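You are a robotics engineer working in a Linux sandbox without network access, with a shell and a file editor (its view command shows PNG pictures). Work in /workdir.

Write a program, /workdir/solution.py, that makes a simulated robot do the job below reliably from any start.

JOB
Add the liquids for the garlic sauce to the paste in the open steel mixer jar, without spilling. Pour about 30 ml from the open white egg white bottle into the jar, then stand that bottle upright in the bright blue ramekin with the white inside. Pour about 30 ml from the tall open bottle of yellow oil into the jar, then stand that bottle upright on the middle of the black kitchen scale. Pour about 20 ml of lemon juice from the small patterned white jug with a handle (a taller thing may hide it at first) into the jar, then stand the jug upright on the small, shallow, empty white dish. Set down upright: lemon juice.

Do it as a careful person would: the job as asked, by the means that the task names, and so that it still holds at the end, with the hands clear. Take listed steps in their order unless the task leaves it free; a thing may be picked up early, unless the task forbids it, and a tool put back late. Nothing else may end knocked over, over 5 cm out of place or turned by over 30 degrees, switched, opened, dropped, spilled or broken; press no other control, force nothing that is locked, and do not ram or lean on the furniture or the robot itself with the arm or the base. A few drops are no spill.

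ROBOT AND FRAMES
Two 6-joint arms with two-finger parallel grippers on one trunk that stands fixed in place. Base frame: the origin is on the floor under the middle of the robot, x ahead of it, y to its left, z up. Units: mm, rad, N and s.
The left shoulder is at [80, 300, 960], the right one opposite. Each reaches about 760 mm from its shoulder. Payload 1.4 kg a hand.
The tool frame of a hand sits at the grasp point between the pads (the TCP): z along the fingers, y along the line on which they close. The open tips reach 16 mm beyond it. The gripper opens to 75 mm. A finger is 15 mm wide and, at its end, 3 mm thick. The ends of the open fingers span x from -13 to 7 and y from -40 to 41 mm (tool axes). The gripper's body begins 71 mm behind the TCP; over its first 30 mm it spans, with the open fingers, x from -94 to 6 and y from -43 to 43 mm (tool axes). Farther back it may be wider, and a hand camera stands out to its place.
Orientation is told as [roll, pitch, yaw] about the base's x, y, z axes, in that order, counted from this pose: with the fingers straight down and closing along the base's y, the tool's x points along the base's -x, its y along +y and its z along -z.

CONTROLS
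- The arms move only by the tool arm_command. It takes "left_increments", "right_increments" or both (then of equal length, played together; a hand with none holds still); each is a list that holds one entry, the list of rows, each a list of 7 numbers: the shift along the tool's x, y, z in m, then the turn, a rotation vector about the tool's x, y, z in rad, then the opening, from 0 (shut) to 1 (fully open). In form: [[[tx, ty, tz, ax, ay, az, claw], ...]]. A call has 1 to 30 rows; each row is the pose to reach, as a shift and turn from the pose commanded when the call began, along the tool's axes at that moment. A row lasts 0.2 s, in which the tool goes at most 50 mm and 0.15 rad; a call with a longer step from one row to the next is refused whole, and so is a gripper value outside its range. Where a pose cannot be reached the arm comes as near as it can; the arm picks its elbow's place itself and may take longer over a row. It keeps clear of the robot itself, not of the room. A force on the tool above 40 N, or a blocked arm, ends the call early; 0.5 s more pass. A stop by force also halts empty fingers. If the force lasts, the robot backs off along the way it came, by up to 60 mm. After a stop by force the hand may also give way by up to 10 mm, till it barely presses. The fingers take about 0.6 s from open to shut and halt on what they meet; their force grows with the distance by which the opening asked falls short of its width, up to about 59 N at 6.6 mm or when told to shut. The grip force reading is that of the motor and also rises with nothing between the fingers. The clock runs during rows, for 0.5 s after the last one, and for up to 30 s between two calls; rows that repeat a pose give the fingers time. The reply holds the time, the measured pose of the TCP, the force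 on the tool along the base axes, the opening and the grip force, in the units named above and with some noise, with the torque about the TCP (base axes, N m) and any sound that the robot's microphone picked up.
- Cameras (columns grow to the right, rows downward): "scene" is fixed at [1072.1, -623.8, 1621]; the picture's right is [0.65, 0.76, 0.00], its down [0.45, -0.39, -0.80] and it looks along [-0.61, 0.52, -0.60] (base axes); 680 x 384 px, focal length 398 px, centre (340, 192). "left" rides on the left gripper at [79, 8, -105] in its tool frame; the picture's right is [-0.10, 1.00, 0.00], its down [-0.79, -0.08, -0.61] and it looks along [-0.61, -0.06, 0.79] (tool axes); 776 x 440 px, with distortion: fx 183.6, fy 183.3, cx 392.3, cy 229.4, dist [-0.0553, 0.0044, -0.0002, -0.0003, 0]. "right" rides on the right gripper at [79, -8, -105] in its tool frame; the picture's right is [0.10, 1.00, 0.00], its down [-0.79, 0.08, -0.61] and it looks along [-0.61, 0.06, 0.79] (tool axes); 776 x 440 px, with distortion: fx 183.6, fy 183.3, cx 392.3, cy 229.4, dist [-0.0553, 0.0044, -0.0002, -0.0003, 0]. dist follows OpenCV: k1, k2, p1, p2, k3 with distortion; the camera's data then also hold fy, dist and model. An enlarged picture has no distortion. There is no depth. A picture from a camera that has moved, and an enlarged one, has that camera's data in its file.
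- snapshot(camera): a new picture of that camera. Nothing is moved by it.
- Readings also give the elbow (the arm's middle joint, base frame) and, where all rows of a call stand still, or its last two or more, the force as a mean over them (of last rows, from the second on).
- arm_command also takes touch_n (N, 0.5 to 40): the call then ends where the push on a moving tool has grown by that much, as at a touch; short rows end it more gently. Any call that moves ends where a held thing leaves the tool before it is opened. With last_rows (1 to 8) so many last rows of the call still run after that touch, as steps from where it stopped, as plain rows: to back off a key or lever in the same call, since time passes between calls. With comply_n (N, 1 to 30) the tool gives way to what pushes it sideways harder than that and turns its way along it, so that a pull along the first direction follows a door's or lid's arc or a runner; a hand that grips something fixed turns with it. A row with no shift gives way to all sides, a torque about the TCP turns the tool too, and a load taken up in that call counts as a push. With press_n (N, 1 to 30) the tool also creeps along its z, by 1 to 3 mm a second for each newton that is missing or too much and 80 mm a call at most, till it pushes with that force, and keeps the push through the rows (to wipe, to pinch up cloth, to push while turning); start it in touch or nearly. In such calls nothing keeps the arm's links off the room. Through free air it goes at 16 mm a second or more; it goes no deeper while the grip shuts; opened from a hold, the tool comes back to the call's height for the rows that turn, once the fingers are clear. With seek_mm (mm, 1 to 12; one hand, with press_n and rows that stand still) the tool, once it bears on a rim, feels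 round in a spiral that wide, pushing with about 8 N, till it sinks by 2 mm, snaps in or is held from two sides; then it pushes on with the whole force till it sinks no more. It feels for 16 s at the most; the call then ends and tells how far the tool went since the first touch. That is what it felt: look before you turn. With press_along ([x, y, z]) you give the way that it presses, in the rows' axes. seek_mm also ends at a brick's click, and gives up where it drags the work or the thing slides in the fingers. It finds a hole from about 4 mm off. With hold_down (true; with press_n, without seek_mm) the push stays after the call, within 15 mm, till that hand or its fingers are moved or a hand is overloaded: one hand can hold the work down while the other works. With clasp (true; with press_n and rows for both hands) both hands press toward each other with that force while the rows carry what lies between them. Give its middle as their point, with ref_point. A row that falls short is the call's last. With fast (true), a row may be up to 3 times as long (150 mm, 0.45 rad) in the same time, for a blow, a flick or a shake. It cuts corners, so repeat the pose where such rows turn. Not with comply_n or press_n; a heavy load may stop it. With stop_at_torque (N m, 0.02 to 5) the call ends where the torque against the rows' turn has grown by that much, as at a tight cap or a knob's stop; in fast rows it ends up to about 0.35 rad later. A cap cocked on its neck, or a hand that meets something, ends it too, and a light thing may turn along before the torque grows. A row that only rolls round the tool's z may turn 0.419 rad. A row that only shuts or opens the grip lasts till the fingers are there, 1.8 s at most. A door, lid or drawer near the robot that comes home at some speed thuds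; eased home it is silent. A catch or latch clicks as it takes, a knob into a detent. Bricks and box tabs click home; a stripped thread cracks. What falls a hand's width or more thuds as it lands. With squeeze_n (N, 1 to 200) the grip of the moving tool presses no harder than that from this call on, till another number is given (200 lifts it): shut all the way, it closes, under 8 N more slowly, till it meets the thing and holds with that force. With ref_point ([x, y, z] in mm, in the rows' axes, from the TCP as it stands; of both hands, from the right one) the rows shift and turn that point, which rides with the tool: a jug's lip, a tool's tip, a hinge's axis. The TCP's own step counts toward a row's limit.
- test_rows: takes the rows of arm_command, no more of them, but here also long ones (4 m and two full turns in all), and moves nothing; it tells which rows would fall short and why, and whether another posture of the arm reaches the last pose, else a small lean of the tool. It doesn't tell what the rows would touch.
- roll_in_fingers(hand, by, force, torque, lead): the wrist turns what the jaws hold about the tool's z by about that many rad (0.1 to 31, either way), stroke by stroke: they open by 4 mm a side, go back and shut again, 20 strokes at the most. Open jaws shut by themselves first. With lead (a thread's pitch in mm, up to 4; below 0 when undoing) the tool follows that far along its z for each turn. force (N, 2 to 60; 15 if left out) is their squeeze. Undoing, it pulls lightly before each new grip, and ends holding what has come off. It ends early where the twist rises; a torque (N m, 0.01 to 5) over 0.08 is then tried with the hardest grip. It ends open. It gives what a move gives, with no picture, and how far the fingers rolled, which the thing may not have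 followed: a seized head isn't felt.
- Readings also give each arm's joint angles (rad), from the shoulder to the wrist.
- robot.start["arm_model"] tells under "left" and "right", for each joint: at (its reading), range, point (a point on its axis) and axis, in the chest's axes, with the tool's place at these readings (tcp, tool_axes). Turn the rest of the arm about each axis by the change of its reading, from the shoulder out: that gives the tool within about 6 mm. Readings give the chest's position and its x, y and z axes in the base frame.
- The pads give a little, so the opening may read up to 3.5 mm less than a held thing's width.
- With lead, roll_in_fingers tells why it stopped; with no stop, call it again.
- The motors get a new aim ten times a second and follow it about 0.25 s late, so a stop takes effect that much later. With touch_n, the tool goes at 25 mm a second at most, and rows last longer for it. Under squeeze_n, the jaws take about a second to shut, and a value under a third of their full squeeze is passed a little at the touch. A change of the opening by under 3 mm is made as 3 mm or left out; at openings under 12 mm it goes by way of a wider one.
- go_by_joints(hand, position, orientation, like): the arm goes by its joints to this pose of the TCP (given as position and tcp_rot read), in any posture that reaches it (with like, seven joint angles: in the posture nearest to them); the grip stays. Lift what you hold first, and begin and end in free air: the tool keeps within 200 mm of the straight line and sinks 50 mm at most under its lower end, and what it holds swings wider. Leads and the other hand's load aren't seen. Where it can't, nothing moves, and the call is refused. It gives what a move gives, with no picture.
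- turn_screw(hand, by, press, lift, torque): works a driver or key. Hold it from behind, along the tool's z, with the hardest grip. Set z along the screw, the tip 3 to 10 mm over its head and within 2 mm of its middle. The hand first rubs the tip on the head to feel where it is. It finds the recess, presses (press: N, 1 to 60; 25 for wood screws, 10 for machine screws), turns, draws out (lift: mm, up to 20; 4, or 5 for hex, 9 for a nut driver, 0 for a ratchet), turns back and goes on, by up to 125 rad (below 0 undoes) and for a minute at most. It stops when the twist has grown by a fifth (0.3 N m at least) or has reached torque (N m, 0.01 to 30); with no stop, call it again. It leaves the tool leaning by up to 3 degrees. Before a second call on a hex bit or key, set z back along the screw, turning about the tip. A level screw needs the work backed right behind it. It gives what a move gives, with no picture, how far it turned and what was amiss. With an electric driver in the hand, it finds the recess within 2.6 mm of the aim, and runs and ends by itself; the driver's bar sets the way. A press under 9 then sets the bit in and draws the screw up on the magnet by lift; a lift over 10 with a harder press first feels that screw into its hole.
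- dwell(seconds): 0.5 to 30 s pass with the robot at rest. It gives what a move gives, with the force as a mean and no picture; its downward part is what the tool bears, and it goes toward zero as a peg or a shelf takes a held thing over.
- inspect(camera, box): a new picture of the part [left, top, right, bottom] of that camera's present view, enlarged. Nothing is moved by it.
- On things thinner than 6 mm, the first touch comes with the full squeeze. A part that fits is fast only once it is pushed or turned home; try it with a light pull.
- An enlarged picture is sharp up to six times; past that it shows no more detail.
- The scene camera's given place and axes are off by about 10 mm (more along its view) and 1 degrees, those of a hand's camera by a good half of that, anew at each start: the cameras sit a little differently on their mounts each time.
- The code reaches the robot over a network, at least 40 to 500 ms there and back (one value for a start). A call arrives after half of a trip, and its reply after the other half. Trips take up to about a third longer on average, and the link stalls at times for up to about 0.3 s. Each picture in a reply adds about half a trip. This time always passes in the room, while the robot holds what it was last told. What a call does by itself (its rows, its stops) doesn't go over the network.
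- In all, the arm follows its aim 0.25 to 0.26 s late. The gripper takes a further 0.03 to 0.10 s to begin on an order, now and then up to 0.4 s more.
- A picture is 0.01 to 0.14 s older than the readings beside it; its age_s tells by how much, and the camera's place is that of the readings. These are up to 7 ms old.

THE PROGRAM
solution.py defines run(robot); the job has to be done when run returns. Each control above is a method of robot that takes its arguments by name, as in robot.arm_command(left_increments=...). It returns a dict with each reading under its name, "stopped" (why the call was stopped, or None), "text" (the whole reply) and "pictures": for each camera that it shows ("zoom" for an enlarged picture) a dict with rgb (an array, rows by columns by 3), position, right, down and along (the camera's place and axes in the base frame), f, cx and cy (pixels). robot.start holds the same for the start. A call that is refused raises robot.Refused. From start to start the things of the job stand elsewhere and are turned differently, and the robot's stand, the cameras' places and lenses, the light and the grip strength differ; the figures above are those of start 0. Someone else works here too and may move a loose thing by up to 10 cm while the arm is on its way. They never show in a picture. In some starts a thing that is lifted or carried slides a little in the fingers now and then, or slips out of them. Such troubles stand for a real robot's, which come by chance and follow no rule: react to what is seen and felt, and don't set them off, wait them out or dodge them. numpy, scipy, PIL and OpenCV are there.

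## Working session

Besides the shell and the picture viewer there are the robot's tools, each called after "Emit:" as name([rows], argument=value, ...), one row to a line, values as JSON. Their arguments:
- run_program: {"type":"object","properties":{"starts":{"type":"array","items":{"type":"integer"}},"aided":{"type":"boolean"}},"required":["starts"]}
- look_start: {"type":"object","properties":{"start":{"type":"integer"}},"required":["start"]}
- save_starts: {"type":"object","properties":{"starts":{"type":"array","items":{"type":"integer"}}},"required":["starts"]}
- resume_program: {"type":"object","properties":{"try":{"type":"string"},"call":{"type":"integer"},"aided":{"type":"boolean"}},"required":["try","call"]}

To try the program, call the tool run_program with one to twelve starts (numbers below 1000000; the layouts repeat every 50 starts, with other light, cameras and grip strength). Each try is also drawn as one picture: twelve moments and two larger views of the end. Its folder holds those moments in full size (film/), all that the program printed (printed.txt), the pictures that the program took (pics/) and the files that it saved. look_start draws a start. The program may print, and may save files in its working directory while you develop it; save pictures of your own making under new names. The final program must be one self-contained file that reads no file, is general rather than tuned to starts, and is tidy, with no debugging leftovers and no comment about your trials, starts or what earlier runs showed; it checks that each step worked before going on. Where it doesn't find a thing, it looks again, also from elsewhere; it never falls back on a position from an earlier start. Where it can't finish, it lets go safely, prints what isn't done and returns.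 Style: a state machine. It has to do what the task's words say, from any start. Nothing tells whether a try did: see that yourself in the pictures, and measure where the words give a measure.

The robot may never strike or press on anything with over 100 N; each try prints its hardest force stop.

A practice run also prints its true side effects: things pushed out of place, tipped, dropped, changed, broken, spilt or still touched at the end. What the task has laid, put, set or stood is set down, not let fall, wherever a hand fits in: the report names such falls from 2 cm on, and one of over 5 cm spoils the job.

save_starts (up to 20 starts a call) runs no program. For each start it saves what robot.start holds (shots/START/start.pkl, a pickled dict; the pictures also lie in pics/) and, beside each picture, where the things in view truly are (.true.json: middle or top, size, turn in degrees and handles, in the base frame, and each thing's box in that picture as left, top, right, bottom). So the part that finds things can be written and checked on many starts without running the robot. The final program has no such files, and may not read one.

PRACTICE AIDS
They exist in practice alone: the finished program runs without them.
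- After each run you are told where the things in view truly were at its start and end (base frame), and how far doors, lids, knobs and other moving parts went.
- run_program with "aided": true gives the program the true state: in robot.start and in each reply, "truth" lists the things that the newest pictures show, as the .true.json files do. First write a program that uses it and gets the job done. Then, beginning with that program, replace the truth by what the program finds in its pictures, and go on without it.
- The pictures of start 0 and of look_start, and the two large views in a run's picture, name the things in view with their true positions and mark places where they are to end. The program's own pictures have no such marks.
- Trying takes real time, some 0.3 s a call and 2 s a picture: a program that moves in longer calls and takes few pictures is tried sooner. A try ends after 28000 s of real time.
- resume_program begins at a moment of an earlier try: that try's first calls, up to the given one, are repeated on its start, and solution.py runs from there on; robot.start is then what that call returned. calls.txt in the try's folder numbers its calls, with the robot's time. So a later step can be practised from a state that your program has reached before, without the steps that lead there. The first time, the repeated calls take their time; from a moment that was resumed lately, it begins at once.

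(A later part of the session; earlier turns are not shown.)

View /workdir/pics/a.png

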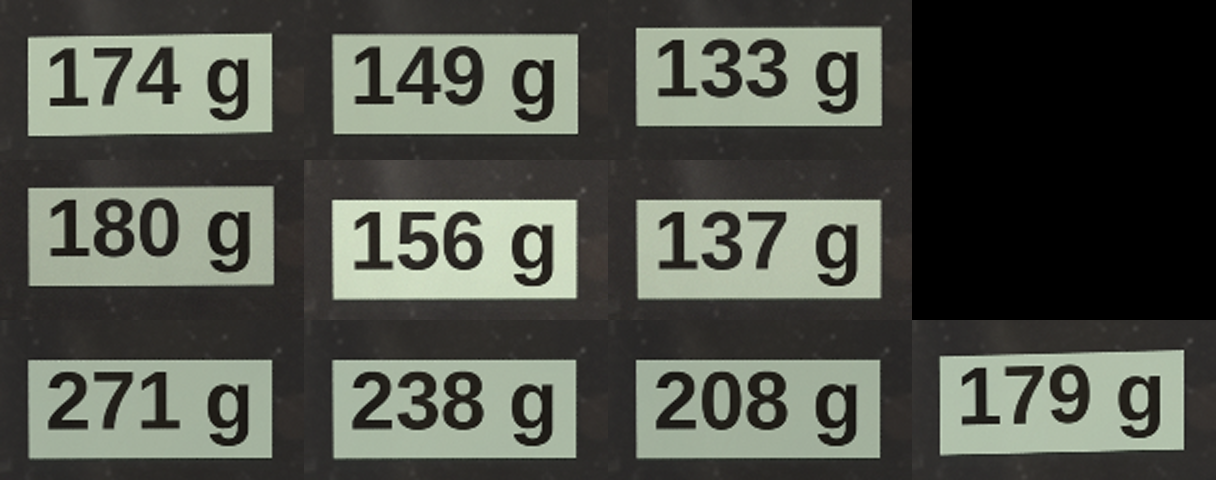

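```bash
cd /workdir; cat src/80_job.py
```

```text
# ---------------------------------------------------------------- the job

# The postures from which either hand looks over the counter; it rests in the first lookout.
RISEN = (-0.04, -0.14, 1.51, 1.39, 1.56, -0.04)
LOOKOUTS = [(-0.28, -0.04, 1.12, 1.43, 1.28, -0.40), (0.28, -0.59, 2.05, 0.37, 1.59, -1.48), (0.61, 0.33, 0.58, 1.45, 2.13, 0.49)]
OUTPOSTS = [(-0.17, 0.36, 1.11, 0.46, 1.13, -1.42), (0.28, 0.16, 1.45, 0.23, 1.62, 1.56), (-0.24, 0.62, 0.9, 0.28, 0.34, -1.76)]
SEARCH_ORDER = ('jar', 'oil', 'egg', 'ramekin', 'scale', 'dish', 'jug')
PATIENCE = 14       # mishaps before the job is given up


def surroundings(middle, radius):
    return middle + np.vstack([circle(radius, z, radius) for z in (0, 150)])


def upright(T):
    return pose(rot(Z, azimuth(T[:3, 0])), T[:3, 3])


class Job:
    """A state machine: each state is a method that returns the next one. A state that fails leads to recover."""

    def __init__(self, robot):
        self.rig = Rig(robot)
        self.world, self.things = self.rig.world, self.rig.world.things
        self.first_view = self.rig.view(robot.start['pictures']['scene'], 'scene')
        self.errands = {name: ['pour', 'place'] for name in VESSELS}
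        self.poured = dict.fromkeys(VESSELS, 0.0)
        self.mishaps, self.tilt, self.watched_from = 0, 0.0, []
        self.arm = self.rig.arms['left']
        self.thing = self.vessel = self.goal = None
        self.grip = self.origin = self.first_seen = self.stand = None
        self.way = self.watch = self.dose = None
        self.note = self.world.note  # dev

    def run(self):
        state = self.survey
        while state:
            self.enter(state)  # dev
            try:
                state = state()
            except Exception as trouble:    # whatever it is, a vessel must not stay tipped
                self.trace()  # dev
                print('%s: %s' % (state.__name__.replace('_', ' '), trouble))
                self.mishaps += 1
                state = self.recover if self.mishaps < PATIENCE + 5 else None
        undone = ['%s the %s' % (step, VESSELS[name].label) for name, errand in self.errands.items() for step in errand]
        print('Not done: ' + ', '.join(undone) if undone else 'All three liquids are poured and their vessels stand in place.')

    def enter(self, state):  # dev
        pass  # dev

    def trace(self):  # dev
        pass  # dev

    def record(self, *what):  # dev
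        pass  # dev

    @property
    def errand(self):
        return self.errands[self.thing.name]

    @property
    def play(self):
        """How far the held vessel may be off in the fingers. The jug's outline does not tell its lean."""
        return IN_FINGERS * np.repeat([1, 0.2 if self.thing.shape.tubes else 1], 3)

    # ------------------------------------------------------------ looking

    def scene_view(self, middle, radius=170):
        self.first_view.pose = self.world.calibration.camera(self.first_view)
        return self.rig.enlarged(self.first_view, self.first_view.pixels(surroundings(middle, radius)))

    def scene_views(self):
        return [self.scene_view(np.array([560, y, COUNTER])) for y in (230, 0, -230)]

    def hand_views(self, arm, y):
        """A wide picture from a hand, and an enlarged one of the counter about this y."""
        wide = self.rig.picture(arm.hand)
        self.world.calibration.take_bearings(wide)
        worktop = WORKTOP[12:-12:6, ::6].reshape(-1, 3)
        ahead = worktop[(np.abs(worktop[:, 1] - y) < 190) & wide.shows(worktop)]
        if not len(ahead):
            return [wide]
        middle = np.clip(np.median(wide.pixels(ahead), 0), [190, 108], wide.size - [191, 109])
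        return [wide, self.rig.enlarged(wide, middle + [[-190, -108], [190, 108]])]

    def views_of(self, thing):
        return [self.scene_view(thing.pose[:3, 3])] + [self.rig.picture(hand) for hand in SIDE]

    def look_over(self):
        """Bring the places of the things that are still to be used up to date."""
        views = self.scene_views() + [self.rig.picture(hand) for hand in SIDE]
        finished = [self.things[name] for done, errand in self.errands.items() if not errand for name in (done, VESSELS[done].goal)]
        for thing in self.world.others(self.arm.held, *finished):
            self.world.stays(thing, views)

    def sight(self, thing, view=None, spread=NEARBY):
        """Take a standing thing's place from the working hand's camera. Fails if it has gone."""
        match = self.world.spot(thing, view or self.rig.picture(self.arm.hand), spread)
        self.note('sight', thing.name, match.score, match.seen, difference(match.pose, thing.pose) / [1, 1, 1, DEG, DEG, DEG])
        if match.score > SURE and match.seen > 0.25:
            thing.pose = upright(match.pose)
            return match
        before = thing.pose
        if not self.world.stays(thing, self.views_of(thing)):
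            if thing.pose is before:
                thing.pose = None
            raise Failed('the %s is not where it was' % thing.name)
        return None

    def sight_held(self, view=None):
        """Follow a slide of the vessel in the fingers, by what has changed in their camera since it was gripped."""
        arm, thing, view = self.arm, self.thing, view or self.rig.picture(self.arm.hand)
        self.world.screen([view], thing)
        expected, downhill = arm.tool @ self.first_seen, unit(arm.tool[2, 1] * arm.tool[:3, 1] - Z)
        still = fit(view, thing.shape, expected, 0.1 * IN_FINGERS, 4)
        slid = max((fit(view, thing.shape, shift(slide * downhill) @ expected, self.play, 14) for slide in (0, 13, 26, 39)),
                   key=lambda match: match.score * match.seen)
        self.note('held', still.score, slid.score, slid.seen, difference(slid.pose, expected) / [1, 1, 1, DEG, DEG, DEG], arm.weight, arm.width)
        if slid.seen > 0.5 and slid.score > max(0.45, still.score + 0.12):
            thing.pose = slid.pose @ inv(expected) @ thing.pose
            self.first_seen, arm.in_hand = inv(arm.tool) @ slid.pose, inv(arm.tool) @ thing.pose
            self.note('SLID', inv(arm.in_hand)[:3, 3])

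    def watch_from(self, wide, close=None):
        """Train the camera of a wide view on the jar, as it shows there or in a closer view."""
        jar = self.things['jar']
        match = self.world.spot(jar, close or wide)
        if match.score < SURE:
            self.sight(jar)
        watch = Watch(self.rig, self.way, wide, match.pose if match.score > LIKELY else jar.pose)
        self.note('watch', wide.camera, watch.rows, match.score, match.seen, difference(match.pose, jar.pose) / [1, 1, 1, DEG, DEG, DEG])
        return watch

    def hold_is_safe(self):
        tool = inv(self.arm.in_hand)
        return tool[2, 3] < self.vessel.highest_grip and np.hypot(*tool[:2, 3]) < 19

    def check_hold(self, view=None):
        self.sight_held(view)
        if not self.hold_is_safe():
            raise Failed('the %s has slid in the fingers' % self.vessel.label)

    # ------------------------------------------------------------ moving

    def space(self, arm, *but):
        return Space(self.rig, arm, but, arm.held, arm.in_hand, arm.width)

    def travel(self, arm, goal, toward=None):
        """Go round what stands in the way; near the end, look now and then whether the thing ahead is still there."""
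        space = self.space(arm)
        if space.room(arm.tool[None])[0] < 4:
            steps = [shift(up * Z + draw * inward(arm, arm.tool)) @ arm.tool for up, draw in ((30, 0), (20, 25), (0, 35))]
            self.rig.move(arm, [max(steps, key=lambda T: space.room(T[None])[0])], SLOW)
        route = space.route(arm.tool, goal)
        if route is None:
            raise Failed('no free way for the %s hand' % arm.hand)
        path = densely([arm.tool, *route])
        left = np.cumsum(np.linalg.norm(np.diff(path[::-1, :3, 3], axis=0), axis=1))[::-1]
        stops = [np.count_nonzero(left > rest) for rest in (180, 80) if toward and left[0] > rest + 40]
        for k, leg in enumerate(np.split(path[1:], stops)):
            if k:
                self.sight(toward)
            self.rig.move(arm, list(leg), STEADY if arm.held else BRISK)

    def rest(self, arm):
        if np.abs(arm.q - LOOKOUTS[0]).max() > 0.1:
            self.travel(arm, self.world.calibration.tool(arm.hand, LOOKOUTS[0]))

    def tip(self, tilt):
        start, self.tilt = min(self.tilt, lean(self.thing.pose) / DEG), max(tilt, self.tilt)
        self.rig.move(self.arm, self.way.tools(np.linspace(start, tilt, 2 + int(abs(tilt - start) / 12))[1:]))
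        self.tilt = tilt

    def tip_by(self, step, pace):
        poses, self.tilt = self.way.tools([self.tilt, self.tilt + step]), self.tilt + step
        self.rig.nudge(self.arm, *poses, pace)

    def lower(self, rim):
        """Stand the held vessel down, past a rim of this height, and take its weight off the arm."""
        rig, arm = self.rig, self.arm
        T = self.stand @ inv(arm.in_hand)
        rig.settle(arm, raised(T, rim + 6))
        rig.move(arm, [raised(T, 6)], SLOW)
        if arm.tool[2, 3] < T[2, 3] + 16:
            rig.settle(arm, raised(T, 6))
            self.note('over', difference(arm.tool, T) / [1, 1, 1, DEG, DEG, DEG])
            rig.move(arm, [T], SLOW)
            arm.bias = np.zeros(6)
            rig.move(arm, [raised(T, -3)], SLOW, 0.0)
        self.note('down', difference(arm.tool, T) / [1, 1, 1, DEG, DEG, DEG], arm.bias / DEG)
        if arm.tool[2, 3] > T[2, 3] + 11:
            arm.bias = np.zeros(6)
            rig.move(arm, [raised(arm.tool, 20)], SLOW, self.vessel.weight)
            raise Failed('the %s did not come down' % self.vessel.label)

    def let_go(self):
        """Open the fingers and draw them away from the vessel."""
        arm = self.arm
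        arm.held, arm.weight, arm.bias = None, 0.0, np.zeros(6)
        self.rig.grip(arm, FULL_OPENING)
        space, T = self.space(arm, self.thing), arm.tool
        ways = [drawn_back(T, 70), raised(drawn_back(T, 60), 25), raised(drawn_back(T, 45), 45)]
        self.rig.move(arm, [max(ways, key=lambda way: min(space.room(between(T, way)[4:]).min(), 10))], STEADY)

    # ------------------------------------------------------------ states: finding

    def survey(self):
        """Look over the counter from both hands, calibrate, and find the things."""
        arms, calibration = self.rig.arms.values(), self.world.calibration
        self.rig.move_all({arm: [raised(arm.tool, max(0, 990 - arm.tool[2, 3])), forward(arm.hand, RISEN)] for arm in arms})
        calibration.take_bearings(self.first_view)
        views = [self.first_view]
        for k, posture in enumerate(LOOKOUTS):
            self.rig.move_all({arm: arm.swing_to(posture) for arm in arms})
            views += [view for arm in arms for view in self.hand_views(arm, 130 * SIDE[arm.hand])]
            views += self.scene_views() if k == 0 else []
        self.rig.move_all({arm: arm.swing_to(LOOKOUTS[0]) for arm in arms})
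        calibration.adjust(views, [])
        for name in SEARCH_ORDER:
            if self.world.find(self.things[name], views, blur=2 if len(self.world.others()) < 3 else 1):
                calibration.adjust(views, self.world.others())
        for thing in self.world.others():
            self.world.refine(thing, views)
        calibration.adjust(views, self.world.others())
        return self.choose if len(self.world.others()) == len(self.things) else self.search

    def search(self):
        """Look from elsewhere for the things whose place is not known."""
        views = self.scene_views()
        for posture, arm in itertools.product(OUTPOSTS + LOOKOUTS, self.rig.arms.values()):
            missing = [self.things[name] for name in SEARCH_ORDER if self.things[name].pose is None]
            T = self.world.calibration.tool(arm.hand, posture)
            if missing and not arm.held and self.space(arm).room(T[None])[0] > 15:
                self.travel(arm, T)
                views = views[:3] + views[3:][-6:] + self.hand_views(arm, 180 * SIDE[arm.hand])
                self.rest(arm)
                for thing in missing:
                    if self.world.find(thing, views, least=0.45):
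                        self.world.refine(thing, views)
        if self.lacking():
            self.mishaps += PATIENCE // 3
            raise Failed('not found: ' + ', '.join(self.lacking()))
        return self.choose

    def lacking(self):
        """The things that the next errand needs and whose place is not known."""
        needed = next(([name, VESSELS[name].goal, 'jar'] for name, errand in self.errands.items() if errand), [])
        return [name for name in needed if self.things[name].pose is None]

    def choose(self):
        """Go on with the vessel in hand, or take up the next errand."""
        name = next((name for name, errand in self.errands.items() if errand), None)
        if name is None or self.mishaps > PATIENCE:
            return self.put_back if self.arm.held else self.withdraw
        self.thing, self.vessel, self.goal = self.things[name], VESSELS[name], self.things[VESSELS[name].goal]
        if self.lacking():
            return self.search
        if self.arm.held:
            return self.carry_to_jar if 'pour' in self.errand else self.carry_to_goal
        return self.approach

    # ------------------------------------------------------------ states: picking up

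    def approach(self):
        rig, thing = self.rig, self.thing
        for arm in rig.arms.values():
            self.rest(arm)
        self.look_over()
        side = thing.pose[1, 3] + self.goal.pose[1, 3]
        best = -np.inf, None, None
        for arm in sorted(rig.arms.values(), key=lambda arm: -side * SIDE[arm.hand]):
            if best[0] < -25:
                merit, *grip = best_grip(rig, arm, thing, self.errand)
                best = max(best, (merit, arm, grip), key=lambda option: option[0])
        if best[1] is None:
            raise Failed('no way to grip the %s' % self.vessel.label)
        _, self.arm, self.grip = best
        self.note('grip', best[0], self.arm.hand, self.grip[0] / DEG, *self.grip[1:])
        self.travel(self.arm, drawn_back(grip_pose(thing, *self.grip), STANDOFF), thing)
        return self.reach_in

    def reach_in(self):
        """Bring the open fingers round the vessel. They turn the jug's handle out of their way as they go."""
        rig, arm, thing, bearing = self.rig, self.arm, self.thing, self.grip[0]
        self.sight(thing)
        rig.settle(arm, drawn_back(grip_pose(thing, *self.grip), 58), 3)
        self.sight(thing)
        T, space = grip_pose(thing, *self.grip), self.space(arm, thing)
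        overshoot = next((far for far in np.arange(OVERSHOOT, 5, -6) if space.room((shift(polar(far, bearing)) @ T)[None])[0] > 5), 0)
        turned, push = pushed_handle(thing, bearing, overshoot)
        rig.move(arm, [T, shift(polar(overshoot, bearing)) @ T, T] if push else [T], SLOW)
        thing.pose = turned
        self.sight(thing)
        rig.settle(arm, grip_pose(thing, *self.grip))
        return self.close

    def close(self):
        rig, arm, thing = self.rig, self.arm, self.thing
        rig.grip(arm, 0)
        self.note('closed', arm.width)
        if abs(arm.width - 2 * thing.shape.radius_at(self.grip[1])) > 4.5:
            raise Failed('the fingers did not close on the body of the %s' % self.vessel.label)
        view = rig.picture(arm.hand)
        self.sight(thing, view)
        self.origin, arm.in_hand = thing.pose, inv(arm.tool) @ thing.pose
        arm.in_hand[1, 3] = 0
        arm.held, thing.pose = thing, arm.tool @ arm.in_hand
        match = self.world.spot(thing, view, self.play, 14)
        self.note('first', match.score, match.seen, difference(match.pose, thing.pose) / [1, 1, 1, DEG, DEG, DEG])
        self.first_seen = inv(arm.tool) @ match.pose if match.score > LIKELY else arm.in_hand
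        return self.lift

    def lift(self):
        self.rig.move(self.arm, lift_off(self.arm, self.arm.tool, self.goal), SLOW, self.vessel.weight)
        self.check_hold()
        return self.choose

    # ------------------------------------------------------------ states: pouring

    def carry_to_jar(self):
        rig, arm, watcher, jar = self.rig, self.arm, self.rig.other(self.arm), self.things['jar']
        self.rest(watcher)
        self.look_over()
        merit, self.way = best_pour(self.space(arm), jar)
        if merit < -45:
            self.mishaps += 1
            print('The %s has to be gripped anew to be poured.' % self.vessel.label)
            return self.put_back
        self.note('pour', merit, self.way.bearing / DEG, self.way.nearer, self.way.gap, 'aside', wrap(self.way.spin - azimuth(inv(arm.in_hand)[:3, 2])) / DEG)
        self.travel(arm, self.way.tool(0), jar)
        self.watched_from.append(watching_pose(rig, watcher, self.way, self.watched_from))
        self.travel(watcher, self.watched_from[-1])
        view = rig.picture(arm.hand)
        self.check_hold(view)
        self.sight(jar, view)
        return self.tip_over

    def tip_over(self):
        """Bring the lip over the jar, short of the tilt at which anything runs, and get the watching camera ready."""
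        rig, arm, way, vessel, jar = self.rig, self.arm, self.way, self.vessel, self.things['jar']
        way.space = self.space(arm)
        self.tip(vessel.dry_tilt)
        self.check_hold()
        way.space = self.space(arm)
        self.tip(vessel.dry_tilt + 3)
        self.watch = self.watch_from(rig.picture(rig.other(arm).hand))
        self.by_hand = self.watch  # dev
        if self.watch.rows < 60:
            self.watch = max(self.watch, self.watch_from(self.first_view, self.scene_view(jar.pose[:3, 3])), key=lambda watch: watch.rows)
        self.dose = Dose(self.thing.shape, vessel, rig.time, lean(self.thing.pose) / DEG)
        self.record('ready')  # dev
        return self.pour

    def pour(self):
        """Tip a little further, measure the stream, and stop in time for what is still to run."""
        rig, dose, liquid = self.rig, self.dose, self.vessel.liquid
        wanted, before = liquid.dose - self.poured[self.thing.name], dose.history[-1][1]
        step = dose.tilt_for(min(liquid.head, wanted - dose.mean(dose.poured) + liquid.lag)) - before
        self.tip_by(np.clip(step, 0, 3), CREEP)
        dose.history += [(rig.began + 0.25, before), (rig.time - 0.2, lean(self.thing.pose) / DEG)]
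        width, age = self.watch.width()
        trip = min(0.4 * rig.pause, 0.6)
        dose.run_until(rig.time + trip - age)
        if width is not None:
            dose.see(width)
        elif dose.mean(dose.poured) < 4:
            raise Failed('the stream would be hidden')
        self.record('shot', width)  # dev
        spare = dose.time_to(wanted) - (1.5 * trip + 0.45 + liquid.delay)
        if spare > rig.pause + 0.9 and self.tilt < self.vessel.steepest:
            return self.pour
        time.sleep(np.clip(spare, 0, 2))
        return self.tip_back

    def tip_back(self):
        """Cut the stream off, let the last drops fall into the jar, and come upright."""
        rig, dose, name = self.rig, self.dose, self.thing.name
        if dose:
            self.dose = None
            self.tip_by(-10, BRISK)
            dose.history += [(rig.began + 0.25, dose.history[-1][1]), (rig.time - 0.2, lean(self.thing.pose) / DEG)]
            dose.run_until(rig.time + 1)
            self.poured[name] += dose.mean(dose.poured)
            self.record('back')  # dev
            rig.grip(self.arm, 0)
        self.tip(0)
        self.note('poured', self.poured[name])
        if self.poured[name] > 0.85 * self.vessel.liquid.dose:
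            self.errand.remove('pour')
            self.watched_from.clear()
            return self.choose
        raise Failed('only about %.0f ml have run from the %s' % (self.poured[name], self.vessel.label))

    # ------------------------------------------------------------ states: setting down

    def carry_to_goal(self):
        rig, arm, goal = self.rig, self.arm, self.goal
        self.rest(rig.other(arm))
        self.look_over()
        self.sight_held()
        merit, self.stand = best_placing(rig, arm, self.thing, arm.in_hand, goal)
        self.note('placing', merit)
        over = raised(self.stand, goal.shape.height + 14) @ inv(arm.in_hand)
        backs = [shift(polar(-back, azimuth(over[:3, 2]))) @ over for back in (65, 40)]
        short = next((T for T in backs if self.space(arm).room_along([T, over]) > 10), over)
        self.travel(arm, short, goal)
        if short is not over:
            self.sight(goal)
            rig.move(arm, [shift(seat_of(goal) - self.stand[:3, 3]) @ over])
        return self.set_down

    def set_down(self):
        view = self.rig.picture(self.arm.hand)
        self.sight_held(view)
        self.sight(self.goal, view)
        self.stand = pose(self.stand[:3, :3], seat_of(self.goal))
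        self.lower(self.goal.shape.height - SEATS[self.goal.name][2])
        return self.release

    def release(self):
        """Let go, and see that the vessel stands upright on its goal."""
        thing, goal = self.thing, self.goal
        thing.pose = self.stand
        self.let_go()
        view = self.rig.picture(self.arm.hand)
        match = self.sight(thing, view, IN_FINGERS)
        self.sight(goal, view)
        off = thing.pose[:3, 3] - seat_of(goal)
        self.note('seated', off, lean(match.pose) / DEG if match else None)
        if np.hypot(*off[:2]) > 16 or off[2] > 12 or match and lean(match.pose) > 9 * DEG:
            raise Failed('the %s does not stand well on the %s' % (self.vessel.label, goal.name))
        if 'pour' not in self.errand:
            self.errand.remove('place')
        return self.choose

    def put_back(self):
        """Stand the held vessel down for the time being: where it was taken from if it is still there, else on its goal."""
        arm = self.arm
        self.stand = pose(upright(self.thing.pose)[:3, :3], self.origin[:3, 3])
        if np.linalg.norm(self.thing.pose[:2, 3] - self.origin[:2, 3]) > 45:
            if self.goal.pose is not None:
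                return self.carry_to_goal
            self.stand = self.origin
            self.travel(arm, raised(self.stand, 25) @ inv(arm.in_hand))
        self.lower(0)
        self.thing.pose = self.stand
        self.let_go()
        return self.choose

    # ------------------------------------------------------------ states: mishaps and the end

    def recover(self):
        """Get the vessel upright, or the empty hand clear, before anything is tried again."""
        arm, thing = self.arm, self.thing
        if not self.world.others():
            return self.survey if self.mishaps < 3 else None
        if arm.held and arm.width < thing.shape.radius:
            over_goal = self.goal.pose is not None and np.linalg.norm(thing.place[:2] - self.goal.place[:2]) < 40
            thing.pose = raised(standing(thing.place), over_goal * SEATS[self.goal.name][2])
            self.tilt, self.dose = 0.0, None
            self.let_go()
        elif arm.held:
            if self.tilt:
                return self.tip_back
            self.sight_held()
            return self.choose if self.hold_is_safe() else self.put_back
        elif thing and (thing.pose is None or np.linalg.norm(arm.tool[:2, 3] - thing.pose[:2, 3]) < 50):
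            self.let_go()
        self.look_over()
        return self.choose

    def withdraw(self):
        for arm in self.rig.arms.values():
            self.rest(arm)


def run(robot):
    Job(robot).run()
```

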